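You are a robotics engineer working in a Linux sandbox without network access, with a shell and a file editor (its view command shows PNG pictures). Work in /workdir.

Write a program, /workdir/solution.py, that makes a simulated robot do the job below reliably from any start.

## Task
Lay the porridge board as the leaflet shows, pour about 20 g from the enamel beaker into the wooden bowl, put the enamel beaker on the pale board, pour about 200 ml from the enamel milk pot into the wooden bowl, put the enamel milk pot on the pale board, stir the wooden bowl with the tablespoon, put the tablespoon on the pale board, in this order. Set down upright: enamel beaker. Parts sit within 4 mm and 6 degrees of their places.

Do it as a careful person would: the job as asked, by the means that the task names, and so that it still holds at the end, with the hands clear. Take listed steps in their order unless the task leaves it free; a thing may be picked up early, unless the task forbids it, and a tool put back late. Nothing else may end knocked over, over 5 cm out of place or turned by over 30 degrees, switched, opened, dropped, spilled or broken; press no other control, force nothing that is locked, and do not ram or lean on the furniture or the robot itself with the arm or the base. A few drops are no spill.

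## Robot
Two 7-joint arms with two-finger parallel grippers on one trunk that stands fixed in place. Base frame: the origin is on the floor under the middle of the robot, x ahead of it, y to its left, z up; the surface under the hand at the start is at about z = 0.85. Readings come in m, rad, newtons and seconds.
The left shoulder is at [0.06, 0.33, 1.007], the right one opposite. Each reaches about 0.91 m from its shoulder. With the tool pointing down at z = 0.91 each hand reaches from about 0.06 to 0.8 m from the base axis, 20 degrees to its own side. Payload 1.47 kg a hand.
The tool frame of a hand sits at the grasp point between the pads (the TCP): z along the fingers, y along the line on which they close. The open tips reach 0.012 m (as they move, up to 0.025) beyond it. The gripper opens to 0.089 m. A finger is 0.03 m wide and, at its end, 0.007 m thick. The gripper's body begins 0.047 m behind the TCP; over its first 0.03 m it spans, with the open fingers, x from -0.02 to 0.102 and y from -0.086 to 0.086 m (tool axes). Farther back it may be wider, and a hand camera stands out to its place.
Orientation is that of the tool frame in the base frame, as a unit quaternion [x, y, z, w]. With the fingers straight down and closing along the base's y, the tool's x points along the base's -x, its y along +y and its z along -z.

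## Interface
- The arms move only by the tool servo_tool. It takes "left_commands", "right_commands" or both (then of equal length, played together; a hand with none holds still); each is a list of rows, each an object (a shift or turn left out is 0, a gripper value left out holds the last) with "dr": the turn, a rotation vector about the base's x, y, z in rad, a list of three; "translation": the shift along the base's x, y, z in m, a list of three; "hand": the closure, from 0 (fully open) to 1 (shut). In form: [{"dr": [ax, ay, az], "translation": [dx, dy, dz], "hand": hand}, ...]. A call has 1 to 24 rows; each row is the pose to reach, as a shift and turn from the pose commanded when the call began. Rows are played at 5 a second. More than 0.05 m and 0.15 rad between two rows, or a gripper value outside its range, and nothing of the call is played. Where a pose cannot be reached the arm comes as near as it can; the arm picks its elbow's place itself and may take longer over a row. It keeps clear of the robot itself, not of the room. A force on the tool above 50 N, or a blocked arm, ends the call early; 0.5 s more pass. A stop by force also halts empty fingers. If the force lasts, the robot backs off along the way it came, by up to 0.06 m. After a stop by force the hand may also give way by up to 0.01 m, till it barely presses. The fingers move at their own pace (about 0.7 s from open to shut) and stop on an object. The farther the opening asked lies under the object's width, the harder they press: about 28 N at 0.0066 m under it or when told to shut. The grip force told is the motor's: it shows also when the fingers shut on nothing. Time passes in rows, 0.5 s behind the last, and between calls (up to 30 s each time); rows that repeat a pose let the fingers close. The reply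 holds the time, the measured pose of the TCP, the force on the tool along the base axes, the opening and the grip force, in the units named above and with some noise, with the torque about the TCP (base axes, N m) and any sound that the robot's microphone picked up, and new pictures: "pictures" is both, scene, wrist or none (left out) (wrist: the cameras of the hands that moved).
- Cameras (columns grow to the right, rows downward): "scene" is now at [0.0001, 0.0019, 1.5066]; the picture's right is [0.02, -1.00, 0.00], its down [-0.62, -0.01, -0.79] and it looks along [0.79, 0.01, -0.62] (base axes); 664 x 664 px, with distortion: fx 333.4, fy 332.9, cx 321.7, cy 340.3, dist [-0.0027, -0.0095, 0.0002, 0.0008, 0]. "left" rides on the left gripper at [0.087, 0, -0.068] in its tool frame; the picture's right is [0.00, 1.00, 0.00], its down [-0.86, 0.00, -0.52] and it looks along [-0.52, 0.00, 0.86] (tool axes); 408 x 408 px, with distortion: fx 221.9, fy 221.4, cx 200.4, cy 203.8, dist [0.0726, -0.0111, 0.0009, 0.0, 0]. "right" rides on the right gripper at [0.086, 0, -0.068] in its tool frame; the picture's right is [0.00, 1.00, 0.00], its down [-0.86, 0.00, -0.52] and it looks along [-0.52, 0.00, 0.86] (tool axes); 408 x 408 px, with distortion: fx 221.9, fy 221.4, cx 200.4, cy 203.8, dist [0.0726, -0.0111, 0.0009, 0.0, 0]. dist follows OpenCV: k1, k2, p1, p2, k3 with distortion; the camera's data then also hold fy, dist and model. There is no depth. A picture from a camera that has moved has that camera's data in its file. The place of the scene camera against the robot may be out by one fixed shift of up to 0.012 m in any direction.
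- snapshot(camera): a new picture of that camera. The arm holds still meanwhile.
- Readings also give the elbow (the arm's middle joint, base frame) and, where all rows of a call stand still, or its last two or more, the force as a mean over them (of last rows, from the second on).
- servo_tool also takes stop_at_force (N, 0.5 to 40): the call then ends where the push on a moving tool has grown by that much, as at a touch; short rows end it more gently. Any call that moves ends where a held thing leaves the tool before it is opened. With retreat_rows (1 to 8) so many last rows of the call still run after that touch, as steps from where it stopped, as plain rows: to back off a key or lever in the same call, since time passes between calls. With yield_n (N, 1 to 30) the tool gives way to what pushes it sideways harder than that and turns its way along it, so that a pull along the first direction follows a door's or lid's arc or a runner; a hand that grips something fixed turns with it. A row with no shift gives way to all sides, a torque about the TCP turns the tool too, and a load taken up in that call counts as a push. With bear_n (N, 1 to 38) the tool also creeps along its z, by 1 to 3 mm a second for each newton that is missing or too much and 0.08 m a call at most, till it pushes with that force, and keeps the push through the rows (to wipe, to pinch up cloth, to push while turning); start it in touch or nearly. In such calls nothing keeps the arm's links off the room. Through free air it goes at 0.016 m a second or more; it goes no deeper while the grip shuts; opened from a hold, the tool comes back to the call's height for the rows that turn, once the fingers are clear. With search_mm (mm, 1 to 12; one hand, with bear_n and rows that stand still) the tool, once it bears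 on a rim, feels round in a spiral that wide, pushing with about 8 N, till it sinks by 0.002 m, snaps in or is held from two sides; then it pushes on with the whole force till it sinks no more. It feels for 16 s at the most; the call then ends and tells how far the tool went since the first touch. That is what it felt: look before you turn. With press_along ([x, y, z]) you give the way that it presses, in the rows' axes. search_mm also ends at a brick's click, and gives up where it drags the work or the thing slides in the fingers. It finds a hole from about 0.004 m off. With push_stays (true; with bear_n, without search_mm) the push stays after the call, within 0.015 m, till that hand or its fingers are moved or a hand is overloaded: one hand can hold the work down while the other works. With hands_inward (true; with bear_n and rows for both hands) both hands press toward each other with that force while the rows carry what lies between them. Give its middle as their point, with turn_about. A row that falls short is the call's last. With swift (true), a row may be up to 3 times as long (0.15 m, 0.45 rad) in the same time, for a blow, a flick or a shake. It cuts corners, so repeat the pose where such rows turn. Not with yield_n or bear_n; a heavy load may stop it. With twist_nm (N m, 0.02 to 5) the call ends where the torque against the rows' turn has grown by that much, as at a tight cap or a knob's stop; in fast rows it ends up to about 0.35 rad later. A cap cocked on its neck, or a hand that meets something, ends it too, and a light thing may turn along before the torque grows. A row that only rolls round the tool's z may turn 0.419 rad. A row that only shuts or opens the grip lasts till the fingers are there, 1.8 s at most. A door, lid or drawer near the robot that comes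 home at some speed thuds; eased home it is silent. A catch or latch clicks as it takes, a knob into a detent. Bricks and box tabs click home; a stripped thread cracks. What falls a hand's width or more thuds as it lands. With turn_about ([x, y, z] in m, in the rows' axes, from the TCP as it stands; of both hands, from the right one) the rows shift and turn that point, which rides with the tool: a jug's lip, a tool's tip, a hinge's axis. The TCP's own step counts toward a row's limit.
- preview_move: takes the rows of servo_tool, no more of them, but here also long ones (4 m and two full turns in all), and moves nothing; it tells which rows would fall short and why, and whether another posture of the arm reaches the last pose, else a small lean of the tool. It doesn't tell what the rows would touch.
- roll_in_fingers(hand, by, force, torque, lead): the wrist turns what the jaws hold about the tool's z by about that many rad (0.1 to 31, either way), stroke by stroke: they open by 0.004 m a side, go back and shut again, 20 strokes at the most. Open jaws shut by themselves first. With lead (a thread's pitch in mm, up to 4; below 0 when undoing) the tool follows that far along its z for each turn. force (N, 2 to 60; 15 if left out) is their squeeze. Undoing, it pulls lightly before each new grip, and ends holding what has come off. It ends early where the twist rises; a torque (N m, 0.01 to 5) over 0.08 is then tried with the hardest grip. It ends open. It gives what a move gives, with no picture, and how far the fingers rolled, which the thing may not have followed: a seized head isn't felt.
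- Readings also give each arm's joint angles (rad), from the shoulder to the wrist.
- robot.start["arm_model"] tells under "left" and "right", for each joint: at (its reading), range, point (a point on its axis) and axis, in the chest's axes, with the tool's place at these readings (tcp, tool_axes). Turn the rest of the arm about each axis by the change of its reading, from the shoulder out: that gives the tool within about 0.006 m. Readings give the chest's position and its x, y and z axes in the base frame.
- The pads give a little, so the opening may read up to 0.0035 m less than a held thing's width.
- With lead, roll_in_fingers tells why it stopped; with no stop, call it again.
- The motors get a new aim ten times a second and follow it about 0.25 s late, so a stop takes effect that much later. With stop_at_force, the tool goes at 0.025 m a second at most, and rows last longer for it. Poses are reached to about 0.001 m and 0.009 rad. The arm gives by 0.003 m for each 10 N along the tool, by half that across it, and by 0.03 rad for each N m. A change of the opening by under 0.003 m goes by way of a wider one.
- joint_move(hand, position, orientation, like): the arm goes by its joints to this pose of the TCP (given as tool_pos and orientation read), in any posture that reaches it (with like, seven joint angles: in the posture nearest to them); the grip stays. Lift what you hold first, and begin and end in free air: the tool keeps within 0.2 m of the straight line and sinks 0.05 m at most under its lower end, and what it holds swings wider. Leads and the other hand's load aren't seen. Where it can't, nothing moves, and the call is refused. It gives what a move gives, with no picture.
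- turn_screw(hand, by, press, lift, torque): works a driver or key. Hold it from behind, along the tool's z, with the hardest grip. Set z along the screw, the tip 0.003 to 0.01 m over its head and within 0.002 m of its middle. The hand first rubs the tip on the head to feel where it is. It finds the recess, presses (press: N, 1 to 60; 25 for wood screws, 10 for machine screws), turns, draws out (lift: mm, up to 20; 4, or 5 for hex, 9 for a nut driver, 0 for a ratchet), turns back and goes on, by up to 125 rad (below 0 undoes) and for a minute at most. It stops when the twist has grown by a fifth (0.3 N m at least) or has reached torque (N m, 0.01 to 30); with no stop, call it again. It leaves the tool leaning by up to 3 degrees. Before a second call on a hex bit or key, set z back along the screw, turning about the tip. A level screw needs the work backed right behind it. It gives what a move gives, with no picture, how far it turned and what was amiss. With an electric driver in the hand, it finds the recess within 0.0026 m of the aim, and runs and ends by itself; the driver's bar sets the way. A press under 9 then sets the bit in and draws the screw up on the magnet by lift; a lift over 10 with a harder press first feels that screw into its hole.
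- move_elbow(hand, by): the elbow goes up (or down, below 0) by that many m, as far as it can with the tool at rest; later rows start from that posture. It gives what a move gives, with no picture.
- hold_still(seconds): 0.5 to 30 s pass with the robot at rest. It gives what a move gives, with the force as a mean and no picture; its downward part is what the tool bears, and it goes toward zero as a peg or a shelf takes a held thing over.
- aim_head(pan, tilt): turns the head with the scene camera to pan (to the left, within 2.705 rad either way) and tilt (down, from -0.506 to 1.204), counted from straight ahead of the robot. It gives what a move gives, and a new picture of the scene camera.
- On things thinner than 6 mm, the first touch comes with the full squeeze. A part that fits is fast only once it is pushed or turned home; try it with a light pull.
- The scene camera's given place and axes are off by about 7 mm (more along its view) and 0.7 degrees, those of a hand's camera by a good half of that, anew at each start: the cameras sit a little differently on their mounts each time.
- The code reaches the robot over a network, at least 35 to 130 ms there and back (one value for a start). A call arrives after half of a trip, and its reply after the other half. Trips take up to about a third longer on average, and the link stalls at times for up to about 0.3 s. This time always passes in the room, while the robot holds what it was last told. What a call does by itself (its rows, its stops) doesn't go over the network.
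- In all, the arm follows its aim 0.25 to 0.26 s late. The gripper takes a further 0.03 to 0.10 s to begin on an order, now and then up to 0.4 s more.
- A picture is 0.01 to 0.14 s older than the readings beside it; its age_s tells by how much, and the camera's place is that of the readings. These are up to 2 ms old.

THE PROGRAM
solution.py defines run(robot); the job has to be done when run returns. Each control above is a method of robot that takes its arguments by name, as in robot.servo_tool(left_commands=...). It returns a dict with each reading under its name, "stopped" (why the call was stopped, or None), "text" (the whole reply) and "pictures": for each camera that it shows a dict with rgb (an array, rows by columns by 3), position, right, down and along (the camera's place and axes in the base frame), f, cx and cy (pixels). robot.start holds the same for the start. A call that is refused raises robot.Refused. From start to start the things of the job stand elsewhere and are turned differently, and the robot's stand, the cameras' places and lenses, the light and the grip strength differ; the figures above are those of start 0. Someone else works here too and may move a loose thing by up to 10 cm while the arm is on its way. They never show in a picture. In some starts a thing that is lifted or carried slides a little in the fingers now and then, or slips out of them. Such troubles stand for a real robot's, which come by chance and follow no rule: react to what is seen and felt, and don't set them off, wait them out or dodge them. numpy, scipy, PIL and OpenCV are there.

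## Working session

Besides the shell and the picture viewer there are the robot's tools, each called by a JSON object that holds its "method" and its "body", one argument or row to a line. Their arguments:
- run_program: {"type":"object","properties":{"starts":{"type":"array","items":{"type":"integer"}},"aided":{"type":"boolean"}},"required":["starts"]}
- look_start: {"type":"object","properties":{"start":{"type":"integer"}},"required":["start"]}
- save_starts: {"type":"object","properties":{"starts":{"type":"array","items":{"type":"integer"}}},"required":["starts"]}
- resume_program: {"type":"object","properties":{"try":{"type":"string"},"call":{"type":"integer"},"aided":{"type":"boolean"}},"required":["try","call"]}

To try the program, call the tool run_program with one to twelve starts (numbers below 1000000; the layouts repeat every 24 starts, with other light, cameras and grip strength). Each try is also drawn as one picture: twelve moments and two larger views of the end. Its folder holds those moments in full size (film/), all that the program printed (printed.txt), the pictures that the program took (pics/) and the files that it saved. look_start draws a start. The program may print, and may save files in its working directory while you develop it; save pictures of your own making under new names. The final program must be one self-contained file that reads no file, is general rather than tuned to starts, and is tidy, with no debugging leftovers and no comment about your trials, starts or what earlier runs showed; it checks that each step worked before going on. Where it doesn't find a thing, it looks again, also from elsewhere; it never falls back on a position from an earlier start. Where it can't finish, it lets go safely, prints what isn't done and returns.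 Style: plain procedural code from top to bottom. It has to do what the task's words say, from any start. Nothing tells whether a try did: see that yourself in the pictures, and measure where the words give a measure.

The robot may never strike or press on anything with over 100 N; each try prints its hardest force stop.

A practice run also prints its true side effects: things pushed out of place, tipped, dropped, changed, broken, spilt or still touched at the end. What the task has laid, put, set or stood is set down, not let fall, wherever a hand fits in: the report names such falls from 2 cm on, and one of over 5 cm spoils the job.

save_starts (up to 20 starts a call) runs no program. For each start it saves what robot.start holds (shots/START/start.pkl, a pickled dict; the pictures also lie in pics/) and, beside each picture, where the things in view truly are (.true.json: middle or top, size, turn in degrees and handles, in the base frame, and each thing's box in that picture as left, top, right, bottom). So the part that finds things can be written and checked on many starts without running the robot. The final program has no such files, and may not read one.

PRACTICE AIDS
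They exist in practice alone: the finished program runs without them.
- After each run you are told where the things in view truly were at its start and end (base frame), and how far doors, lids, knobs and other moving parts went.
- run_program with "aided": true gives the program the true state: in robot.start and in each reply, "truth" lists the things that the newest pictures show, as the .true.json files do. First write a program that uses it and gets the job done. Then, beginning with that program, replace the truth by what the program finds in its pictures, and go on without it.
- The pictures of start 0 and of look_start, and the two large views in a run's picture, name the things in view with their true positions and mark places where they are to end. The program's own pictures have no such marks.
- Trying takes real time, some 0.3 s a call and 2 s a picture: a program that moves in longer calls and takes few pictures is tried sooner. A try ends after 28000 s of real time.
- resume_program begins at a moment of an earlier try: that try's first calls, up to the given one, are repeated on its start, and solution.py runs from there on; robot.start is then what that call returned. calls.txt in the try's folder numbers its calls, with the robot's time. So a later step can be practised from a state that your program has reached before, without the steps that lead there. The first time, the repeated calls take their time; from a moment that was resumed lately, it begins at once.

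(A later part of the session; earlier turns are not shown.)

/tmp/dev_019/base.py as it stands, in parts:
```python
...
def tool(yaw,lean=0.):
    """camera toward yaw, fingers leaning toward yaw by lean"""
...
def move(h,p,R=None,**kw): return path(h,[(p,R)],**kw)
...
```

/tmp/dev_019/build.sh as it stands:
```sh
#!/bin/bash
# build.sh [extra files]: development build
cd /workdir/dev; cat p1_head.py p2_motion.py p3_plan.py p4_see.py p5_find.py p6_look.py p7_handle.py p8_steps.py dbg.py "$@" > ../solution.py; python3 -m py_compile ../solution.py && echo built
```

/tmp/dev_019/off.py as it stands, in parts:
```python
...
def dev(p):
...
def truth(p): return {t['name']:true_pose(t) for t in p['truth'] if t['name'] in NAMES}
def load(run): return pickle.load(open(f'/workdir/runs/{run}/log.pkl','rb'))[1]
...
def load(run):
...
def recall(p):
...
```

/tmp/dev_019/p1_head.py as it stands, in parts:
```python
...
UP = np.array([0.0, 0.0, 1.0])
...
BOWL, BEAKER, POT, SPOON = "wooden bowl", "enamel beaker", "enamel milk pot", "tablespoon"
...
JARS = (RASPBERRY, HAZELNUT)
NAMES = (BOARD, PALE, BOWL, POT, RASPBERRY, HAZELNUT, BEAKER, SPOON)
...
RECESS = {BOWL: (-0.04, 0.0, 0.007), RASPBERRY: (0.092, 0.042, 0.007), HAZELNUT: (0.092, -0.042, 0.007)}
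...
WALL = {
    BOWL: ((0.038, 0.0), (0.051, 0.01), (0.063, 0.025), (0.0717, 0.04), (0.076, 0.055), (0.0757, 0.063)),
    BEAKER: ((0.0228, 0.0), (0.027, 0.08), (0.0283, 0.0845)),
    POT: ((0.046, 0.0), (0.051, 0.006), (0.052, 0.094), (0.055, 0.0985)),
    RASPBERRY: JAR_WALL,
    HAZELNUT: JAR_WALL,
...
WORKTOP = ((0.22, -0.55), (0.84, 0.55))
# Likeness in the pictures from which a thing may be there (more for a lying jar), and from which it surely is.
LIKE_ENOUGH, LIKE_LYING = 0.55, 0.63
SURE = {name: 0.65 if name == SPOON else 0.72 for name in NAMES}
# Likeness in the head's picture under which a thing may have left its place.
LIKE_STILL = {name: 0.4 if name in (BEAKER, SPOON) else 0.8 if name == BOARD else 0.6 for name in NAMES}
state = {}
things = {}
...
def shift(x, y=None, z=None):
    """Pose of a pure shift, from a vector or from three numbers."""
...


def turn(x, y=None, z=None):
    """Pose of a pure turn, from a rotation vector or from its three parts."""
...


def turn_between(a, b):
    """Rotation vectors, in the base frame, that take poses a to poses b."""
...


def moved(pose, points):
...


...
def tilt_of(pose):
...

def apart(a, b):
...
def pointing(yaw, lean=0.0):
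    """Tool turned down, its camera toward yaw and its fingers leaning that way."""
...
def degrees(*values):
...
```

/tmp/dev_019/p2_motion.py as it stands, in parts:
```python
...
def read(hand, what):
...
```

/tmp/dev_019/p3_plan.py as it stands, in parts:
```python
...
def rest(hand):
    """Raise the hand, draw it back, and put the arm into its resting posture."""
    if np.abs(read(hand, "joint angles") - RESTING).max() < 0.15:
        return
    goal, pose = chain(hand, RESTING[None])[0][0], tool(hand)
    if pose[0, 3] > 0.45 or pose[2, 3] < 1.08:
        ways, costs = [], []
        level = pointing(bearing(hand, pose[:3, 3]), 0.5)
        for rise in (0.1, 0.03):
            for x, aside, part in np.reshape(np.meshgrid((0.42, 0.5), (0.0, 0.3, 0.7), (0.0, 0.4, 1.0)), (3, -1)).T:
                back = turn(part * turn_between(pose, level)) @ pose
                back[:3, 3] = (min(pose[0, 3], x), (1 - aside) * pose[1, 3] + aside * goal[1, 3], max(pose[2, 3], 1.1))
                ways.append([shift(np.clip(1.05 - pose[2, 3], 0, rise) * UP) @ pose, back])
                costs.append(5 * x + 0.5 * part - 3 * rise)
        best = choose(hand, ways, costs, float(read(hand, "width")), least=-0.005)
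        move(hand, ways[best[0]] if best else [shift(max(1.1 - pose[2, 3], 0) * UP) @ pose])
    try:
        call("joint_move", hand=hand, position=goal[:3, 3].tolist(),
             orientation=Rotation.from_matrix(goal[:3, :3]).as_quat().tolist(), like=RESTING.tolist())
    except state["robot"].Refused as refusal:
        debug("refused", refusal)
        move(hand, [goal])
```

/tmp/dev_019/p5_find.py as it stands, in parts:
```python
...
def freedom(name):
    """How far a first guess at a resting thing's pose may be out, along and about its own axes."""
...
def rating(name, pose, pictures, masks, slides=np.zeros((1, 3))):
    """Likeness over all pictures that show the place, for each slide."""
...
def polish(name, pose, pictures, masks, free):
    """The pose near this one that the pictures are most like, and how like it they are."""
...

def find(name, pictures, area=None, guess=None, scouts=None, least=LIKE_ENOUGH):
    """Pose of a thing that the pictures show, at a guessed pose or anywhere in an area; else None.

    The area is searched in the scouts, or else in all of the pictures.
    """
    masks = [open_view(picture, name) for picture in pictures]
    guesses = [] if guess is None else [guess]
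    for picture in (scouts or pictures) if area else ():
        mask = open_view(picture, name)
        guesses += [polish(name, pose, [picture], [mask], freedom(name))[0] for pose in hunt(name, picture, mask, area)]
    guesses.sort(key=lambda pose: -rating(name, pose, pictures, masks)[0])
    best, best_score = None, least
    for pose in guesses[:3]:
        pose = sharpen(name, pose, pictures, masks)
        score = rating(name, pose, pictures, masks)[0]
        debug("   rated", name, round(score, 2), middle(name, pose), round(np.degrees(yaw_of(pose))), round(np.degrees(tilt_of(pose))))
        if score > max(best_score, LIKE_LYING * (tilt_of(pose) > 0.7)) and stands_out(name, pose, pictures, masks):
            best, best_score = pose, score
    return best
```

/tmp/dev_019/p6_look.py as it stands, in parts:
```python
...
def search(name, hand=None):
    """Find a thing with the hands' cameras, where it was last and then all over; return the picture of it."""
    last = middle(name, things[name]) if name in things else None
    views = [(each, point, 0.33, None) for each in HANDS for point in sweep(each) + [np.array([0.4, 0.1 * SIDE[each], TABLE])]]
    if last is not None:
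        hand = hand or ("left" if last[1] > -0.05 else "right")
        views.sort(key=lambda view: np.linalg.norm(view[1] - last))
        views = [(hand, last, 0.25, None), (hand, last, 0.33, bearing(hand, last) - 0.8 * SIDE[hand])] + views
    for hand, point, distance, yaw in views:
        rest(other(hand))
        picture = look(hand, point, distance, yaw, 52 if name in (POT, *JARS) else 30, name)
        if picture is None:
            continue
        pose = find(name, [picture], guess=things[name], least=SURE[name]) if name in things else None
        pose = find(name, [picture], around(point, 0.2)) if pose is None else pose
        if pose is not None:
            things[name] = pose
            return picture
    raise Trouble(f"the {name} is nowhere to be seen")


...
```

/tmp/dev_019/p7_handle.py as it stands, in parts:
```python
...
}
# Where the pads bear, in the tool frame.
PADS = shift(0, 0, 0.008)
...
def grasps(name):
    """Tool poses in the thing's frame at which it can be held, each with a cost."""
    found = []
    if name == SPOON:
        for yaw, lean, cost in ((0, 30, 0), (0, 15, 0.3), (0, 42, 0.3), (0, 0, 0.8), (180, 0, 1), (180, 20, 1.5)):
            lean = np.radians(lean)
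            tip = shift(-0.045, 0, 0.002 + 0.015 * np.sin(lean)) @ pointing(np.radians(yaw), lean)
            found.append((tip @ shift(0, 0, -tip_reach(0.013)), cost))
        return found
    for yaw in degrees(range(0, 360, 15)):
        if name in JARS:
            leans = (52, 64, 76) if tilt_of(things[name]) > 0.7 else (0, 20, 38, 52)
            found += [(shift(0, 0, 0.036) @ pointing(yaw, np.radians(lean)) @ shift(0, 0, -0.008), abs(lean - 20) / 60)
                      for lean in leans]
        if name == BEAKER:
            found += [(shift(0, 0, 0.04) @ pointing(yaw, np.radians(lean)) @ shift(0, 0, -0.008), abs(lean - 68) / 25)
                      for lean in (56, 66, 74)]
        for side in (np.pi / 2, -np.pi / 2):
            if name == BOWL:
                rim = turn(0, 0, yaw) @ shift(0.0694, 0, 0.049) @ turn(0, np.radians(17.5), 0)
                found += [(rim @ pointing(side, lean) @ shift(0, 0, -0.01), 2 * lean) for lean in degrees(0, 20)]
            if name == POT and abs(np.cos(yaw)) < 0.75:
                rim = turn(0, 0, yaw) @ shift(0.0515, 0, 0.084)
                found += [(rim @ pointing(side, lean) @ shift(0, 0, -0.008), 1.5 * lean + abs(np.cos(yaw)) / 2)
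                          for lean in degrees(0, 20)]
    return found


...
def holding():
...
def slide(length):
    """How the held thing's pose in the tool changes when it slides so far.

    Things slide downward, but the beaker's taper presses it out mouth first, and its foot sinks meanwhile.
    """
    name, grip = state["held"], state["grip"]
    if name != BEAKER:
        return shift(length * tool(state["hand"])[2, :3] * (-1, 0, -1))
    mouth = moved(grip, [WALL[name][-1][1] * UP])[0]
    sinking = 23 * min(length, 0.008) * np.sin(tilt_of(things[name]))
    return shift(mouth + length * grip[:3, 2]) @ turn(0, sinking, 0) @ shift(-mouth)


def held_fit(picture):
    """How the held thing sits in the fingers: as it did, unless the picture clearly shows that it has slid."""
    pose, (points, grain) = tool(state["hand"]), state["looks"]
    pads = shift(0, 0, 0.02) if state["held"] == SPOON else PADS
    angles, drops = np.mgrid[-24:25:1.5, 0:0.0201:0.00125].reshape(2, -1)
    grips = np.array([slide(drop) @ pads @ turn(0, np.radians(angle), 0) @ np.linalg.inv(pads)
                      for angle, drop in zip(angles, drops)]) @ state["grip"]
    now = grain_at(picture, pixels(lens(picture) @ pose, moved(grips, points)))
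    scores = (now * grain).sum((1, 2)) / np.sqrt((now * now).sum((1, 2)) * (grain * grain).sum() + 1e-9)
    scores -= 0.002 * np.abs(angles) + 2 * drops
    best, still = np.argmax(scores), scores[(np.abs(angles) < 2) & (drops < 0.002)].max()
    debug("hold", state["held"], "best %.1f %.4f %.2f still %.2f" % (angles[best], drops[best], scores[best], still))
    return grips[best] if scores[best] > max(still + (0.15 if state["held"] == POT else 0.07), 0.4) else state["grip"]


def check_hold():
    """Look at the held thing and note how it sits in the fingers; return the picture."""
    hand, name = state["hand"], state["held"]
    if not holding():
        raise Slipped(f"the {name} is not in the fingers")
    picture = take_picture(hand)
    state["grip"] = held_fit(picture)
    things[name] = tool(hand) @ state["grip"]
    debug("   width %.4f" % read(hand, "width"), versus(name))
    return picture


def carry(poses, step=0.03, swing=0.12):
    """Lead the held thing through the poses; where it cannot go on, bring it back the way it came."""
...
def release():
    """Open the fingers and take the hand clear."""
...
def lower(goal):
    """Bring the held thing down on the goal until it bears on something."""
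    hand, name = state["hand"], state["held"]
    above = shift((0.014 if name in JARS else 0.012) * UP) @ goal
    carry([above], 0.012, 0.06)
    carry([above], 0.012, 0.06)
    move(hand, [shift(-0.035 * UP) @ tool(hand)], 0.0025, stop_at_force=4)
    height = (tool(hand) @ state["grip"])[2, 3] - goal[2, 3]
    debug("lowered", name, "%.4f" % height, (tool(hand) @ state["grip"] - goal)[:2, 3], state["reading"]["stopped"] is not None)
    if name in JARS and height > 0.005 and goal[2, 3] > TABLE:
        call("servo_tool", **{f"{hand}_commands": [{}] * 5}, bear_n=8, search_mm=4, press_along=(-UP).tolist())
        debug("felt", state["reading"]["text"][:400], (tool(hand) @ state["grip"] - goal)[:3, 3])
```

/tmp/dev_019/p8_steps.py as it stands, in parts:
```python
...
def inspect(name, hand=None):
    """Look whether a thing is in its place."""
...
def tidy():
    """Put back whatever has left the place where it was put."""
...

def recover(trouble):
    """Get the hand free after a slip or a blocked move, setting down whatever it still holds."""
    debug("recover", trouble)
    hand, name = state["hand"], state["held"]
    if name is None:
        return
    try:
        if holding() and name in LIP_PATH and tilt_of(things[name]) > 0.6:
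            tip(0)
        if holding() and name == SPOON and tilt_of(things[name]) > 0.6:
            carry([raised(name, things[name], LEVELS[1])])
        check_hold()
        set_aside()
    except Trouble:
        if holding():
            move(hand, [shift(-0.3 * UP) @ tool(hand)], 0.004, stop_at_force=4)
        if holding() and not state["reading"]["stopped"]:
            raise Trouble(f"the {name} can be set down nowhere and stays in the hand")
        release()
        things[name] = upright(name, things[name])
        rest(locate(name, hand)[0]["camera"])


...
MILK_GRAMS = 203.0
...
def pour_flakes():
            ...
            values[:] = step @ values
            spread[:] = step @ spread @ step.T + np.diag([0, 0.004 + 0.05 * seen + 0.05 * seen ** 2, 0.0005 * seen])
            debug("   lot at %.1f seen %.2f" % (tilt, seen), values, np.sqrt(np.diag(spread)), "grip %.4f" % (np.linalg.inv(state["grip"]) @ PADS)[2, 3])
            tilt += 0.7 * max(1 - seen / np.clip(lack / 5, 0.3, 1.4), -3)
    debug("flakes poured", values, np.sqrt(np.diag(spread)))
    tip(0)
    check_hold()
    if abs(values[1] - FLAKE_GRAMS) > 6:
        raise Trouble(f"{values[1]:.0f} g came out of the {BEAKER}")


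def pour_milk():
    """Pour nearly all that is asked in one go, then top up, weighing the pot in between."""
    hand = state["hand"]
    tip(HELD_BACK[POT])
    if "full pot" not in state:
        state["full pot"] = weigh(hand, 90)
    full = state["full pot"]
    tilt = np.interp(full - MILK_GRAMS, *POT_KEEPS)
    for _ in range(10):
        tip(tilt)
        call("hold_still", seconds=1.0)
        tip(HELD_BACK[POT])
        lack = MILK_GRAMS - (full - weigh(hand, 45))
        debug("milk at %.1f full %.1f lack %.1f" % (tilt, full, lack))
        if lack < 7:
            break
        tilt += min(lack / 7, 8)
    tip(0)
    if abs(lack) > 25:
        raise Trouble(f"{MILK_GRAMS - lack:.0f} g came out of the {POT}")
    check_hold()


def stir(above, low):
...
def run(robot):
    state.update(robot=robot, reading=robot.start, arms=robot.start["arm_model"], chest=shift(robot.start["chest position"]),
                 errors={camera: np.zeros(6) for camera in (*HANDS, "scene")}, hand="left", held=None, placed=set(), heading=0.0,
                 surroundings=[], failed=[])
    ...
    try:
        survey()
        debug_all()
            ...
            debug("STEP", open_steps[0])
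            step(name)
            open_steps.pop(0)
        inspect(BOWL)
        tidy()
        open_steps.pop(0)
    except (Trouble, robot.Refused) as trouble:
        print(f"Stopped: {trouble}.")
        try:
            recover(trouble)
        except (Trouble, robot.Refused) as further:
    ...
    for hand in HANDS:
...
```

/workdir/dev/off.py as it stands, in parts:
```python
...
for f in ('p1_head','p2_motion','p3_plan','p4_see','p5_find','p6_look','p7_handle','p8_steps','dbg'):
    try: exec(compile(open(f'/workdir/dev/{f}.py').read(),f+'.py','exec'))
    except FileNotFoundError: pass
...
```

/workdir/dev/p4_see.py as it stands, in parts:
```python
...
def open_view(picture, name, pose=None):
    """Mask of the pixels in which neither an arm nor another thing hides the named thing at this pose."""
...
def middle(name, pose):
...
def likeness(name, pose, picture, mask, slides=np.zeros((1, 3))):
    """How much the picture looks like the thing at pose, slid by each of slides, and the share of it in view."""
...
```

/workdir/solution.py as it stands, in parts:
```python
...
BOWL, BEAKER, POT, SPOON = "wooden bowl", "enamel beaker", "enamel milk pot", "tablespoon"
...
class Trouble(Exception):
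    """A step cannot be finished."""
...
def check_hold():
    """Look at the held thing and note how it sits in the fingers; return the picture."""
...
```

```bash
cd /workdir && python - <<'E'
def rep(f,old,new):
    p='dev/'+f; s=open(p).read(); assert s.count(old)==1,(f,old,s.count(old)); open(p,'w').write(s.replace(old,new))
rep('p1_head.py','''LIKE_ENOUGH, LIKE_LYING = 0.55, 0.63
SURE = {name: 0.65 if name == SPOON else 0.72 for name in NAMES}
''','''LIKE_ENOUGH = {name: 0.67 if name == SPOON else 0.55 for name in NAMES}
LIKE_LYING, SURE = 0.63, 0.72
''')
rep('p5_find.py','scouts=None, least=LIKE_ENOUGH):','scouts=None, least=None):')
rep('p5_find.py','''    guesses = [] if guess is None else [guess]
''','''    guesses = [] if guess is None else [guess, guess @ turn(0, 0, np.pi)] if name == SPOON else [guess]
''')
rep('p5_find.py','best, best_score = None, least\n','best, best_score = None, least or LIKE_ENOUGH[name]\n')
s=open('dev/p6_look.py').read().replace('SURE[name]','SURE'); open('dev/p6_look.py','w').write(s)
rep('p7_handle.py','''        for yaw, lean, cost in ((0, 30, 0), (0, 15, 0.3), (0, 42, 0.3), (0, 0, 0.8), (180, 0, 1), (180, 20, 1.5)):
            lean = np.radians(lean)
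            tip = shift(-0.045, 0, 0.002 + 0.015 * np.sin(lean)) @ pointing(np.radians(yaw), lean)
''','''        for x, yaw, lean, cost in ((-0.045, 0, 30, 0), (-0.045, 0, 15, 0.3), (-0.045, 0, 42, 0.3), (-0.045, 0, 0, 1),
                                   (-0.045, 180, 0, 1), (-0.065, 180, 20, 1.5)):
            lean = np.radians(lean)
            tip = shift(x, 0, 0.0012 + 0.015 * np.sin(lean)) @ pointing(np.radians(yaw), lean)
''')
rep('p7_handle.py','''# Where the pads bear''','''# The spoon's handle is narrower than this where it is not meant to be gripped.
HANDLE_WIDTH = 0.0143
# Where the pads bear''')
rep('p7_handle.py','''    if not holding():
        release()
        things[name] = place
''','''    if not holding() or (name == SPOON and read(hand, "width") < HANDLE_WIDTH):
        release()
        things[name] = place
''')
rep('p7_handle.py','''    """How the held thing's pose in the tool changes when it slides so far.

    Things slide downward, but the beaker's taper presses it out mouth first, and its foot sinks meanwhile.
    """
    name, grip = state["held"], state["grip"]
    if name != BEAKER:
        return shift(length * tool(state["hand"])[2, :3] * (-1, 0, -1))
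    mouth = moved(grip, [WALL[name][-1][1] * UP])[0]
    sinking = 23 * min(length, 0.008) * np.sin(tilt_of(things[name]))
    return shift(mouth + length * grip[:3, 2]) @ turn(0, sinking, 0) @ shift(-mouth)
''','''    """How the held thing's pose in the tool changes when it slides down so far.

    Below 0, the beaker's taper presses it out mouth first, and its foot sinks meanwhile.
    """
    if length >= 0:
        return shift(length * tool(state["hand"])[2, :3] * (-1, 0, -1))
    mouth = moved(state["grip"], [WALL[BEAKER][-1][1] * UP])[0]
    sinking = 23 * min(-length, 0.008) * np.sin(tilt_of(things[BEAKER]))
    return shift(mouth - length * state["grip"][:3, 2]) @ turn(0, sinking, 0) @ shift(-mouth)
''')
rep('p7_handle.py','''    angles, drops = np.mgrid[-24:25:1.5, 0:0.0201:0.00125].reshape(2, -1)
''','''    outward = 0.02 if state["held"] == BEAKER else 0
    downward = 0 if state["held"] == BEAKER and tilt_of(things[BEAKER]) > 0.7 else 0.0225
    angles, drops = np.mgrid[-24:25:1.5, -outward:downward + 1e-4:0.00125].reshape(2, -1)
''')
rep('p7_handle.py','''    scores -= 0.002 * np.abs(angles) + 2 * drops
    best, still = np.argmax(scores), scores[(np.abs(angles) < 2) & (drops < 0.002)].max()
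''','''    scores -= 0.002 * np.abs(angles) + 2 * np.abs(drops)
    best, still = np.argmax(scores), scores[(np.abs(angles) < 2) & (np.abs(drops) < 0.002)].max()
''')
rep('p7_handle.py','''    above = shift((0.014 if name in JARS else 0.012) * UP) @ goal
    carry([above], 0.012, 0.06)
    carry([above], 0.012, 0.06)
    move(hand, [shift(-0.035 * UP) @ tool(hand)], 0.0025, stop_at_force=4)
''','''    gap = 0.014 if name in RECESS else 0.024
    for _ in range(2):
        carry([shift(gap * UP) @ goal], 0.012, 0.06)
    move(hand, [shift(-(gap + 0.022) * UP) @ tool(hand)], 0.0025, stop_at_force=4)
''')
E
dev/build.sh; cat /tmp/f4.py; cat dev/mock.py
```

```text
built
exec(open('/workdir/dev/off.py').read())
INFO=['']
def debug(*a): INFO[0]=a[-1]
for run in sys.argv[1:]:
    P=load(run); S=pickle.load(open(f'/workdir/runs/{run}/saves.pkl','rb'))
    F=[p for p in P if p['held']==BEAKER and 'check_hold' in p['tag']]
    if run.endswith('47'): F=[p for p in F if p['call']>180]
    s=S[F[0]['call']][0]; grip=g0=s['grip']; out=[]; last=None
    for p in F[:60]:
        q=recall(p); state['looks']=s['looks']; state['grip']=grip; things[BEAKER]=tool('left')@grip
        new=held_fit(q); ch=new is not grip; grip=new
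        t=[t for t in p['truth'] if t['name']==BEAKER][0]; T=p['tool'][p['hand']]; B=T@grip
        e=(np.linalg.inv(T)@np.r_[t['centre'],1])[:3]-middle(BEAKER,grip); dt=t['tilt']-np.degrees(tilt_of(B))
        cur=np.r_[e[0]*1000,e[2]*1000,dt]
        hh=1000*moved(np.linalg.inv(grip),[(0,0,0.008)])[0,2]
        if ch or last is None or np.abs(cur-last).max()>2: out.append('%d%s h%.0f e(%.0f,%.0f,%.0f°)'%(p['call'],'[%s]'%INFO[0][5:] if ch else '',hh,*cur)); last=cur
    print(run[9:],' '.join(out[:8]).replace(' still ','/').replace(' 0.00',' ').replace(' 0.0',' '),flush=True)
# kinematic stand-in: perception replaced by the truth
exec(open('/workdir/dev/off.py').read())
import json,glob
VERB=False; LAST=[]
class Refused(Exception): pass
class Mock:
    Refused=Refused
    def __init__(s,k):
        s.start=pickle.load(open(f'/workdir/shots/{k}/start.pkl','rb')); s.q={h:np.array(s.start[h+'_joint angles']) for h in HANDS}; s.w={h:OPEN for h in HANDS}; s.t=0
    def reply(s):
        r={'stopped':None,'time':s.t,'text':''}
        for h in HANDS:
            T=chain(h,s.q[h][None])[0][0]; r[h+'_tool_pos']=T[:3,3]; r[h+'_orientation']=Rotation.from_matrix(T[:3,:3]).as_quat(); r[h+'_joint angles']=s.q[h]; r[h+'_width']=s.w[h]; r[h+'_mean force']=np.zeros(3)
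        return r
    def servo_tool(s,**k):
        for h in HANDS:
            if h+'_commands' in k:
                T=chain(h,s.q[h][None])[0][0]; P=[]
                for row in k[h+'_commands']:
                    p=turn(row.get('dr',[0,0,0]))@T; p[:3,3]=T[:3,3]+row.get('translation',[0,0,0]); P.append(p)
                    if 'hand' in row: s.w[h]=OPEN*(1-row['hand']) if row['hand']<1 else np.mean(FINGERS[state['held']][1:])
                if k.get('stop_at_force')==4:
                    n=state['held']; z=(T@state['grip'])[:3,3]; P=[shift(0,0,support(n,z[None])[0]-z[2])@T]
                s.q[h]=follow(h,s.q[h],np.array([P]))[0][0,-1]; s.t+=0.2*len(P)+0.5
        return s.reply()
    def joint_move(s,hand,like,**k): s.q[hand]=np.array(like); s.t+=3; return s.reply()
    def preview_move(s,**k): return {}
    def hold_still(s,seconds): s.t+=seconds; return s.reply()
def truth_of(k):
    d=json.load(open(glob.glob(f'/workdir/shots/{k}/pics/*scene.true.json')[0])); d=d if isinstance(d,list) else d['things']
    T={}
    for t in d:
        if t['name'] in NAMES:
            T[t['name']]=true_pose(t)
            if t['name'] in JARS and t.get('tilt',0)>45:
                T[t['name']]=shift(*t['centre'])@turn(0,0,np.radians(LY[k]))@turn(0,np.pi/2,0)@shift(0,0,-0.026)
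    if PALE not in T: T[PALE]=standing(0.722,0.335,TABLE,-np.pi/2)
    return T
LY={5:-90,8:180}
def survey():
    for h in HANDS: rest(h)
    things.clear(); things.update(TRUE); note_surroundings()
def keep_track(): return []
def note_looks(): pass
def still_there(*a): return True
def floor_pattern(): tip(HELD_BACK[BEAKER]); return 0
def landed(a,b): return 1.0
def weigh(h,t):
    return 100-state['flakes'][0][1] if state['held']==BEAKER and 'flakes' in state else 100 if state['held']==BEAKER else 500-203*(t<50)
def take_picture(c): return {'camera':c}
def missing(*a): return False
def find(name,pictures,area=None,guess=None,**k): return things[name]
def check_hold(): things[state['held']]=tool(state['hand'])@state['grip']
def fit(poses,*a,**k): return poses,1
def debug(*a):
    if VERB: print('[%.0f|%.1f]'%(state['reading']['time'],time.time()-T0),*a)
    if a[0]=='chose' and a[2]: LAST[:]=(f"{a[1][0]}{float(a[3].split()[1]):.1f}/{float(a[3].split()[3])*1000:.0f}",)
    if a[0]=='grasped': OUT.append('G'+LAST[0])
    if a[0]=='lowered': OUT.append('P'+LAST[0])
    if a[0]=='STEP': OUT.append('|')
    if a[0]=='recover' or a[0]=='move ended' and not 0.02<a[3]<0.024: OUT.append(str(a[:4]))
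    if a[0]=='in place?' and a[1] not in RECESS: OUT.append('(%.0f,%.0f)'%tuple(1000*a[3][:2]))
def trial(k,change=None):
    global TRUE,OUT
    TRUE=truth_of(k); OUT=[]; t=time.time()
    if change: change(TRUE)
    r=Mock(k); state.pop('flakes',0); state.pop('full pot',0); state['surroundings']=[]; _run(r); print(k,'sim %.0f cpu %.0f'%(r.t,time.time()-t),*OUT,flush=True)
if __name__=='__main__':
    VERB=len(sys.argv)>2
    for k in eval(sys.argv[1]): trial(k)
```

```bash
cd /workdir && cat > /tmp/s7.py <<'E'
import sys,os,re
exec(open('/workdir/dev/off.py').read())
R=[]
def debug(*a):
    if a[0]=='   rated': R.append(a[2])
for run in sys.argv[1:]:
    P=pickle.load(open(f'/workdir/runs/{run}/log.pkl','rb'))[1]
    def dec(p):
        if p['rgb'].ndim<3: p['rgb']=cv2.imdecode(p['rgb'],1)
        return p
    recall(dec(P[13])); T={}
    for p in P[:14]: T.update(truth(p))
    things.pop(SPOON,None); pics=[dev(dec(p)) for p in P[:13]]; R.clear(); t=time.time()
    pose=find(SPOON,pics,WORKTOP,scouts=pics[:1],least=SURE)
    if pose is None: R.append('|'); pose=find(SPOON,pics[1:],WORKTOP)
    s=run+' '+' '.join(map(str,R))+(' NONE' if pose is None else ' e%.0f y%.0f'%(1000*apart(pose,T[SPOON]),np.degrees(np.linalg.norm(turn_between(pose,T[SPOON])))))+' %.0fs'%(time.time()-t)
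    sc=[];st=[]
    for i,p in enumerate(P[13:]):
        if p['held']==SPOON or SPOON not in truth(p): continue
        if 'keep_track' in p['tag'] and (i%12==0 or i>len(P)-16):
            q=recall(dec(p)); Tp=truth(p)[SPOON]; a,b=likeness(SPOON,Tp,q,open_view(q,SPOON,Tp)); sc.append('%.2f'%(a[0]/(0.5+0.5*b[0]))) if b[0]>0.6 else 0
        if 'grasp' in p['tag'] and i+14<len(P) and P[i+14]['held']==SPOON:
            q=recall(dec(p)); m=[open_view(q,SPOON)]; st.append('%.2f/%.2f'%(rating(SPOON,things[SPOON],[q],m)[0],polish(SPOON,things[SPOON],[q],m,freedom(BOWL))[1]))
    print(s,'scene',*sc,'near',*st,flush=True); del P
E
python /tmp/s7.py $(ls runs | grep -E "^019|^016_start[05]$") 017_start14 017_start4 017_start6 > /tmp/o1 2>&1 & python /tmp/s7.py $(ls runs | grep ^018) 017_start7 017_start13 017_start8 017_start11 017_start12 > /tmp/o2 2>&1; wait; cat /tmp/o1 /tmp/o2
```

```text
016_start0 0.81 0.54 0.55 e1 y0 13s scene 0.79 0.85 near
016_start5 0.74 0.44 0.52 e2 y2 14s scene 0.72 0.72 near
019_start25 0.8 0.57 0.54 e1 y2 13s scene 0.81 0.85 0.79 0.75 near 0.74/0.75 0.71/0.73
019_start29 0.76 0.54 0.47 e1 y1 15s scene 0.72 0.85 0.84 near 0.69/0.75 0.69/0.75 0.73/0.77 0.76/0.78
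019_start34 0.81 0.56 0.47 e0 y0 15s scene 0.80 0.81 0.72 near 0.74/0.76 0.70/0.70
019_start40 0.73 0.59 0.53 e9 y1 13s scene 0.68 0.67 0.74 0.73 near 0.76/0.81
019_start41 0.76 0.64 0.54 e1 y0 13s scene 0.73 0.72 0.88 0.83 0.76 near 0.70/0.71 0.87/0.87 0.67/0.69
019_start44 0.79 0.57 0.56 e0 y0 12s scene 0.81 0.75 near 0.87/0.88 0.85/0.87
019_start46 0.77 0.74 0.63 e2 y0 16s scene 0.80 0.85 0.71 near 0.69/0.70 0.72/0.72
019_start50 0.84 0.61 0.57 e1 y1 13s scene 0.81 0.79 0.72 near 0.66/0.67 0.66/0.68 0.69/0.70
019_start51 0.8 0.58 0.54 e1 y0 12s scene 0.87 0.87 0.87 0.75 near 0.74/0.75 0.73/0.74
019_start55 0.78 0.64 0.59 e3 y1 11s scene 0.69 0.70 0.74 near 0.74/0.75 0.72/0.73
019_start57 0.75 0.52 0.5 e3 y1 11s scene 0.80 0.80 0.80 0.77 near 0.70/0.71 0.71/0.71
019_start63 0.78 0.57 0.54 e1 y0 14s scene 0.78 near
017_start14 0.75 0.54 0.53 e2 y1 11s scene 0.78 0.81 near
017_start4 0.72 0.48 0.5 | 0.72 0.72 0.57 e1 y0 111s scene 0.73 0.73 0.77 near 0.85/0.88
017_start6 0.77 0.52 0.52 e3 y1 12s scene 0.73 near
018_start24 0.8 0.54 0.5 e1 y0 14s scene 0.80 0.78 0.79 0.84 near 0.73/0.74 0.73/0.73 0.74/0.74
018_start25 0.79 0.57 0.53 e0 y0 13s scene 0.82 0.81 0.83 0.84 near
018_start29 0.78 0.51 0.45 e2 y1 15s scene 0.73 near
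018_start34 0.81 0.55 0.48 e0 y0 15s scene 0.79 0.81 0.80 0.81 0.86 0.83 0.81 near 0.68/0.74 0.74/0.78 0.74/0.79 0.75/0.76
018_start40 0.54 0.57 0.51 | 0.81 0.81 0.73 e2 y0 126s scene 0.70 0.71 near
018_start41 0.75 0.62 0.57 e2 y0 11s scene 0.74 near
018_start42 0.79 0.54 0.5 e1 y1 14s scene 0.82 0.82 0.82 0.87 0.77 near 0.67/0.73 0.73/0.73
018_start43 0.86 0.64 0.53 e0 y0 12s scene 0.85 0.87 0.85 0.86 0.72 near 0.72/0.72 0.74/0.74 0.68/0.69
018_start44 0.78 0.55 0.55 e0 y0 11s scene 0.78 near
018_start45 0.78 0.61 0.47 e1 y1 13s scene 0.81 0.80 0.81 0.79 0.84 0.78 near 0.85/0.87 0.70/0.71
018_start46 0.77 0.72 0.61 e1 y1 13s scene 0.81 0.85 0.83 0.78 near 0.73/0.74 0.74/0.75 0.88/0.88
018_start47 0.79 0.54 0.53 e1 y1 14s scene 0.77 0.78 0.78 0.82 near 0.82/0.84
017_start7 0.8 0.62 0.49 e3 y2 14s scene 0.79 0.79 0.79 near
017_start13 0.79 0.56 0.53 e1 y0 11s scene 0.77 0.78 0.80 near 0.73/0.76 0.77/0.77
017_start8 0.78 0.7 0.56 e2 y1 11s scene 0.77 0.79 0.72 near 0.67/0.69 0.72/0.73
017_start11 0.82 0.67 0.5 e2 y1 11s scene 0.85 near
017_start12 0.85 0.59 0.43 e1 y0 10s scene 0.85 near
```

```bash
cd /workdir && cat > /tmp/s8.py <<'E'
exec(open('/workdir/dev/off.py').read())
INFO=['']
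def debug(*a): INFO[0]=a[-1]
for run in sys.argv[1:]:
    P=pickle.load(open(f'/workdir/runs/{run}/log.pkl','rb'))[1]; S=pickle.load(open(f'/workdir/runs/{run}/saves.pkl','rb'))
    out=[]; grip=None; worst=0
    for i,p in enumerate(P):
        if p['held']!=BEAKER: grip=None; continue
        if 'check_hold' not in p['tag']: continue
        s=S[p['call']][0]
        if grip is None: grip=s['grip']; out.append('|')
        p['rgb']=cv2.imdecode(p['rgb'],1); q=recall(p); state['looks']=s['looks']; state['grip']=grip; things[BEAKER]=tool(p['hand'])@grip
        if tilt_of(things[BEAKER])>0.7 and i%3: continue
        new=held_fit(q); ch=new is not grip; grip=new
        t=[t for t in p['truth'] if t['name']==BEAKER][0]; T=p['tool'][p['hand']]; B=T@grip
        e=(np.linalg.inv(T)@np.r_[t['centre'],1])[:3]-middle(BEAKER,grip); dt=t['tilt']-np.degrees(tilt_of(B))
        worst=max(worst,np.linalg.norm(e))
        if ch: out.append('%d[%s]e(%.0f,%.0f,%.0f°)'%(p['call'],INFO[0][5:],e[0]*1000,e[2]*1000,dt))
    print(run[9:],'worst %.0f'%(1000*worst),' '.join(out[:12]).replace(' still ','/'),flush=True); del P
E
python /tmp/s8.py 019_start57 019_start40 019_start46 019_start63 > /tmp/o1 2>&1 & python /tmp/s8.py 019_start44 019_start29 019_start41 019_start55 > /tmp/o2 2>&1; wait; cat /tmp/o1 /tmp/o2; grep -n "debug\|versus" dev/p[1-8]*.py | cut -c1-150
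```

```text
57 worst 6 | 251[0.0 -0.0050 0.70/0.44]e(2,-0,-2°) 260[-1.5 -0.0050 0.72/0.46]e(2,-2,2°) 287[-4.5 -0.0075 0.75/0.51]e(1,0,-2°) | 318[-1.5 0.0162 0.81/0.46]e(1,2,1°) | 468[1.5 -0.0050 0.80/0.68]e(1,5,-0°)
40 worst 4 | 176[-3.0 -0.0037 0.88/0.75]e(0,0,-1°) 337[1.5 -0.0050 0.79/0.63]e(1,-1,2°)
46 worst 6 | 353[1.5 -0.0063 0.69/0.45]e(4,-1,-0°) 384[-3.0 -0.0025 0.76/0.66]e(1,0,-3°)
63 worst 3 | 202[4.5 0.0000 0.79/0.70]e(-0,-1,0°)
44 worst 6 | 297[0.0 -0.0125 0.66/0.31]e(1,0,-2°)
29 worst 3 | 343[3.0 -0.0037 0.69/0.58]e(1,1,-2°) 390[0.0 -0.0025 0.73/0.64]e(1,-0,-0°) 407[-1.5 -0.0063 0.68/0.46]e(-0,-3,4°)
41 worst 4 | 254[4.5 -0.0050 0.69/0.55]e(1,-2,5°) 278[-3.0 -0.0050 0.78/0.41]e(0,-4,6°)
55 worst 2 | 363[6.0 0.0000 0.77/0.68]e(-0,1,-2°)
dev/p2_motion.py:36:    debug("   preview", reply["text"][:200]) if f"{hand} hand would fall short" in reply else None
dev/p2_motion.py:50:            debug("move ended", hand, reply["stopped"], misfit(tool(hand), part[-1]), read(hand, "joint angles"), "" if reply["sto
dev/p3_plan.py:158:                    debug("chose", hand, name, "cost %.2f room %.3f arm %.3f margin %.2f jerk %.2f reach %.3f own %.2f of %d" % (to
dev/p3_plan.py:160:    debug("no way", hand, name, len(ways), len(order))
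dev/p3_plan.py:184:        debug("refused", refusal)
dev/p4_see.py:309:    debug_signs(signs)
dev/p5_find.py:128:    debug("   lying", middle(name, poses[name]), round(score, 2), middle(name, levels[name]), round(agreed, 2))
dev/p5_find.py:145:        debug("   lean", round(np.degrees(tilt_of(poses[name])), 1), round(score, 2), round(agreed, 2))
dev/p5_find.py:164:    debug("   wall", name, len(matches), np.round(np.mean(matches or [0]), 2)) if len(matches) < 5 or np.mean(matches) < 0.3 else N
dev/p5_find.py:185:        debug("   rated", name, round(score, 2), middle(name, pose), round(np.degrees(yaw_of(pose))), round(np.degrees(tilt_of(pose
dev/p6_look.py:76:    debug("located", name, versus(name))
dev/p6_look.py:137:    debug("calibrated", round(agreed, 2), *[np.round(1000 * v) for v in state["errors"].values()])
dev/p6_look.py:146:    debug("   there?", name, picture["camera"], "%.2f %.2f" % (score[0], share[0])) if score[0] < least + 0.15 and share[0] > 0.5 e
dev/p6_look.py:156:            debug("moved:", name, None if pose is None else middle(name, pose), versus(name))
dev/p7_handle.py:142:    debug("hold", state["held"], "best %.1f %.4f %.2f still %.2f" % (angles[best], drops[best], scores[best], still))
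dev/p7_handle.py:154:    debug("   width %.4f" % read(hand, "width"), versus(name))
dev/p7_handle.py:186:    debug("   still there?", name, "%.2f %.2f" % (here, best), versus(name))
dev/p7_handle.py:208:    debug("grasped", name, read(hand, "width"), (tool(hand) - pose)[:3, 3], versus(name))
dev/p7_handle.py:343:    debug("lowered", name, "%.4f" % height, (tool(hand) @ state["grip"] - goal)[:2, 3], state["reading"]["stopped"] is not None)
dev/p7_handle.py:346:        debug("felt", state["reading"]["text"][:400], (tool(hand) @ state["grip"] - goal)[:3, 3])
dev/p8_steps.py:46:    debug("in place?", name, in_place(name), (np.linalg.inv(things[BOARD if name in RECESS else PALE]) @ things[name])[:3, 3], vers
dev/p8_steps.py:79:    debug("recover", trouble)
dev/p8_steps.py:230:        debug("beaker weighs", state["flakes"][0][0])
dev/p8_steps.py:241:            debug("   weighed %.1f" % grams, values, np.sqrt(np.diag(spread)))
dev/p8_steps.py:253:            debug("   lot at %.1f seen %.2f" % (tilt, seen), values, np.sqrt(np.diag(spread)), "grip %.4f" % (np.linalg.inv(state[
dev/p8_steps.py:255:    debug("flakes poured", values, np.sqrt(np.diag(spread)))
dev/p8_steps.py:275:        debug("milk at %.1f full %.1f lack %.1f" % (tilt, full, lack))
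dev/p8_steps.py:291:    debug("dipped", height, versus(SPOON))
dev/p8_steps.py:316:        debug_all()
dev/p8_steps.py:318:            debug("STEP", open_steps[0])
```

```bash
cd /workdir && python - <<'E'
def rep(f,old,new):
    p='dev/'+f; s=open(p).read(); assert s.count(old)==1,(f,old,s.count(old)); open(p,'w').write(s.replace(old,new))
rep('p3_plan.py','''    except state["robot"].Refused as refusal:
        debug("refused", refusal)
''','''    except state["robot"].Refused:
        debug("refused")
''')
rep('p8_steps.py','''def recover(trouble):
    """Get the hand free after a slip or a blocked move, setting down whatever it still holds."""
    debug("recover", trouble)
''','''def recover(trouble):
    """Say what went wrong and get the hand free, setting down whatever it still holds."""
    debug("recover", trouble)
    print(f"Trouble: {trouble}.")
''')
rep('p8_steps.py','''        print(f"Stopped: {trouble}.")
        try:
''','''        try:
''')
rep('p8_steps.py','''        raise Trouble(f"{values[1]:.0f} g came out of the {BEAKER}")
''','''        raise Trouble(f"{values[1]:.0f} g came out of the {BEAKER}")
    print(f"Poured {values[1]:.1f} g from the {BEAKER}.")
''')
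rep('p8_steps.py','''        raise Trouble(f"{MILK_GRAMS - lack:.0f} g came out of the {POT}")
    check_hold()
''','''        raise Trouble(f"{MILK_GRAMS - lack:.0f} g came out of the {POT}")
    check_hold()
    print(f"Poured {MILK_GRAMS - lack:.0f} g from the {POT}.")
''')
rep('p8_steps.py','''            step(name)
            open_steps.pop(0)
        inspect(BOWL)
        tidy()
        open_steps.pop(0)
''','''            step(name)
            print(f"Done: {open_steps.pop(0)}.")
        inspect(BOWL)
        tidy()
        print(f"Done: {open_steps.pop(0)}.")
''')
E
cat > dev/final.py <<'E'
# builds the final solution.py: the modules without their debug lines
import re,ast,builtins,sys
parts=('p1_head','p2_motion','p3_plan','p4_see','p5_find','p6_look','p7_handle','p8_steps')
text=''.join(open(f'/workdir/dev/{f}.py').read() for f in parts)
text=''.join(l for l in text.splitlines(True) if not l.lstrip().startswith('debug'))
text=re.sub(r'\n{4,}','\n\n\n',text).rstrip('\n')+'\n'
assert 'debug' not in text and 'versus' not in text and 'truth' not in text
tree=ast.parse(text)
loads={n.id for n in ast.walk(tree) if isinstance(n,ast.Name) and isinstance(n.ctx,ast.Load)}
stores={n.id for n in ast.walk(tree) if isinstance(n,ast.Name) and isinstance(n.ctx,ast.Store)}
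defs={n.name for n in ast.walk(tree) if isinstance(n,(ast.FunctionDef,ast.ClassDef))}
args={n.arg for n in ast.walk(tree) if isinstance(n,ast.arg)}|{n.name for n in ast.walk(tree) if isinstance(n,ast.ExceptHandler)}
imps={a.asname or a.name for n in ast.walk(tree) if isinstance(n,(ast.Import,ast.ImportFrom)) for a in n.names}
print('undefined',loads-stores-defs-args-imps-set(dir(builtins))); print('unused',(stores|defs|imps)-loads-{'run','_'})
for f in ast.walk(tree):
    if isinstance(f,ast.FunctionDef):
        L={n.id for n in ast.walk(f) if isinstance(n,ast.Name) and isinstance(n.ctx,ast.Load)}
        S={n.id for n in ast.walk(f) if isinstance(n,ast.Name) and isinstance(n.ctx,ast.Store)}|{a.arg for a in f.args.args}
        if {s for s in S-L if not s.startswith('_')}: print('  unused in',f.name,S-L)
print(len(text.splitlines()),'lines; long:',[(i+1,len(l)) for i,l in enumerate(text.splitlines()) if len(l)>120])
open(sys.argv[1] if len(sys.argv)>1 else '/workdir/solution.py','w').write(text)
E
python dev/final.py; awk 'length>120{print FILENAME":"FNR": "$0}' dev/p[1-8]*.py | grep -v debug; grep -n -B3 -A14 "^def take_picture" solution.py
```

```text
undefined set()
unused set()
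1823 lines; long: [(328, 125), (390, 121), (518, 126), (542, 122), (563, 121), (606, 121), (626, 125), (632, 123), (718, 136), (782, 121), (792, 133), (937, 125), (952, 122), (953, 127), (1040, 127), (1065, 125), (1129, 126), (1246, 128), (1256, 125), (1266, 121), (1478, 132), (1630, 134), (1688, 126), (1713, 124), (1802, 125), (1803, 129)]
dev/p3_plan.py:84:         return np.array([(x, y, 0.008) for x, y in ((-0.1, 0), (-0.05, 0), (0, 0), (0.065, 0.02), (0.065, -0.02), (0.1, 0))])
dev/p3_plan.py:146:             forearm = np.stack([places[:, :, 3] * part + places[:, :, 5] * (1 - part) for part in (0, 0.33, 0.67, 1)], 2)
dev/p4_see.py:90:         spine, across = np.c_[along, 0 * along, np.interp(along, x, z)], np.outer(np.interp(along, x, half) + 0.01, (0, 1, 0))
dev/p4_see.py:114:     lookup = cv2.initUndistortRectifyMap(matrix, np.array(raw.get("dist", np.zeros(5))), None, matrix, size, cv2.CV_32FC1)
dev/p4_see.py:135:     xx, xy, yy = (cv2.transform(a * b, np.ones((1, 3)) / 3) for a, b in ((across, across), (across, down), (down, down)))
dev/p4_see.py:178:     return shape[first[side]] * rest + shape[second[side]] * (1 - rest), (sides / lengths[:, None])[side, ::-1] * (1, -1)
dev/p4_see.py:198:             found.append((points[shown], (normals / (np.linalg.norm(normals, axis=1, keepdims=True) + 1e-9))[shown], change))
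dev/p4_see.py:204:     traces = [(*outline(view, shape, 4, 400 if name in SLAB else 80), 0) for shape in SHAPES[name]] + seams(view, name, 48)
dev/p4_see.py:290:             match = np.clip(25 * change * (sample("light", spots + 1.3 * normals)[0] - sample("light", spots - 1.3 * normals)[0]), 0, 1)
dev/p4_see.py:355:             sights.append((picture, name, open_view(picture, name, poses[name]), (6 * np.c_[blocks] + range(6)).ravel()))
dev/p4_see.py:365:             found, good, free = edges_near(picture, mask, spots, normals, changes, np.clip(reach * zoom, 1.5, 10 if cameras else 25))
dev/p5_find.py:127:     levels, agreed = fit({name: level}, pictures, {name: (1e-6, 0.01, 0.01, 0.15, 1e-6, 1e-6)}, (0.006, 0.004, 0.003, 0.002))
dev/p5_find.py:143:         starts = [pose] + [shift(0.003 * UP) @ level @ top @ turn(lean) @ np.linalg.inv(top) for lean in ring(0.25, 0, 6)]
dev/p5_find.py:144:         poses, score = max((fit({name: start}, pictures, {name: freedom(name)}) for start in starts), key=lambda each: each[1])
dev/p6_look.py:44:     views = [(each, point, 0.33, None) for each in HANDS for point in sweep(each) + [np.array([0.4, 0.1 * SIDE[each], TABLE])]]
dev/p6_look.py:69:             pictures.append(look(hand, point, 0.22 if name in JARS else 0.25, yaw, 62 if name in (POT, *JARS) else 45, name))
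dev/p6_look.py:134:     boards, agreed = fit({name: things[name] for name in SLAB}, [overview] + pictures, {name: freedom(name) for name in SLAB},
dev/p7_handle.py:91:         costs.append(cost + route_costs + 0.15 * np.linalg.norm(turn_between(pointing(bearing(hand, head[0, :3, 3])), head[0])))
dev/p7_handle.py:101:     return state["held"] is not None and FINGERS[state["held"]][1] < read(state["hand"], "width") < FINGERS[state["held"]][2]
dev/p7_handle.py:111:     seen = (seen + np.pad(normals, ((0, 0), (0, 1))) * seen[:, 2:] * np.linspace(-6, 6, 7)[:, None, None]).reshape(-1, 3)
dev/p7_handle.py:327:             things[BOARD] = fit({BOARD: board}, [picture, check_hold()], {BOARD: (0.001, 0.001, 1e-6, 1e-6, 1e-6, 0.005)})[0][BOARD]
dev/p8_steps.py:135:     poses = np.array([standing(*things[BOWL][:3, 3], heading) @ shift(0.004, 0, 0.0135) @ turn(0, slope, 0) @ shift(-0.099, 0, -0.014)
dev/p8_steps.py:193:     poses = pouring(name, state["grip"], [state["heading"]], np.linspace(now, tilt, 2 + int(abs(tilt - now) / stride))[1:])[0]
dev/p8_steps.py:218:     share = cv2.morphologyEx(np.uint8((change > 0.08) & shown), cv2.MORPH_OPEN, np.ones((2, 2))).sum() / (shown.sum() + 100)
dev/p8_steps.py:313:     state.update(robot=robot, reading=robot.start, arms=robot.start["arm_model"], chest=shift(robot.start["chest position"]),
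dev/p8_steps.py:314:                  errors={camera: np.zeros(6) for camera in (*HANDS, "scene")}, hand="left", held=None, placed=set(), heading=0.0,
529-# ---------------------------------------------------------------- pictures
530-
531-
532:def take_picture(camera):
533-    raw = state["robot"].snapshot(camera=camera)["pictures"][camera]
534-    return develop(raw, camera)
535-
536-
537-def develop(raw, camera):
538-    """The picture undistorted, with its camera's data, where the arms were, and how well each pixel matches
539-    each colour and each direction of edge."""
540-    matrix = np.array([[raw["f"], 0, raw["cx"]], [0, raw.get("fy", raw["f"]), raw["cy"]], [0, 0, 1]])
541-    size = raw["rgb"].shape[1::-1]
542-    lookup = cv2.initUndistortRectifyMap(matrix, np.array(raw.get("dist", np.zeros(5))), None, matrix, size, cv2.CV_32FC1)
543-    rgb = cv2.GaussianBlur(cv2.remap(raw["rgb"].astype(np.float32), *lookup, cv2.INTER_CUBIC), (0, 0), 0.7)
544-    inside = cv2.erode(cv2.remap(np.ones(size[::-1], np.uint8), *lookup, cv2.INTER_NEAREST), np.ones((7, 7)),
545-                       borderValue=0)
546-    pose = shift(raw["position"])
```

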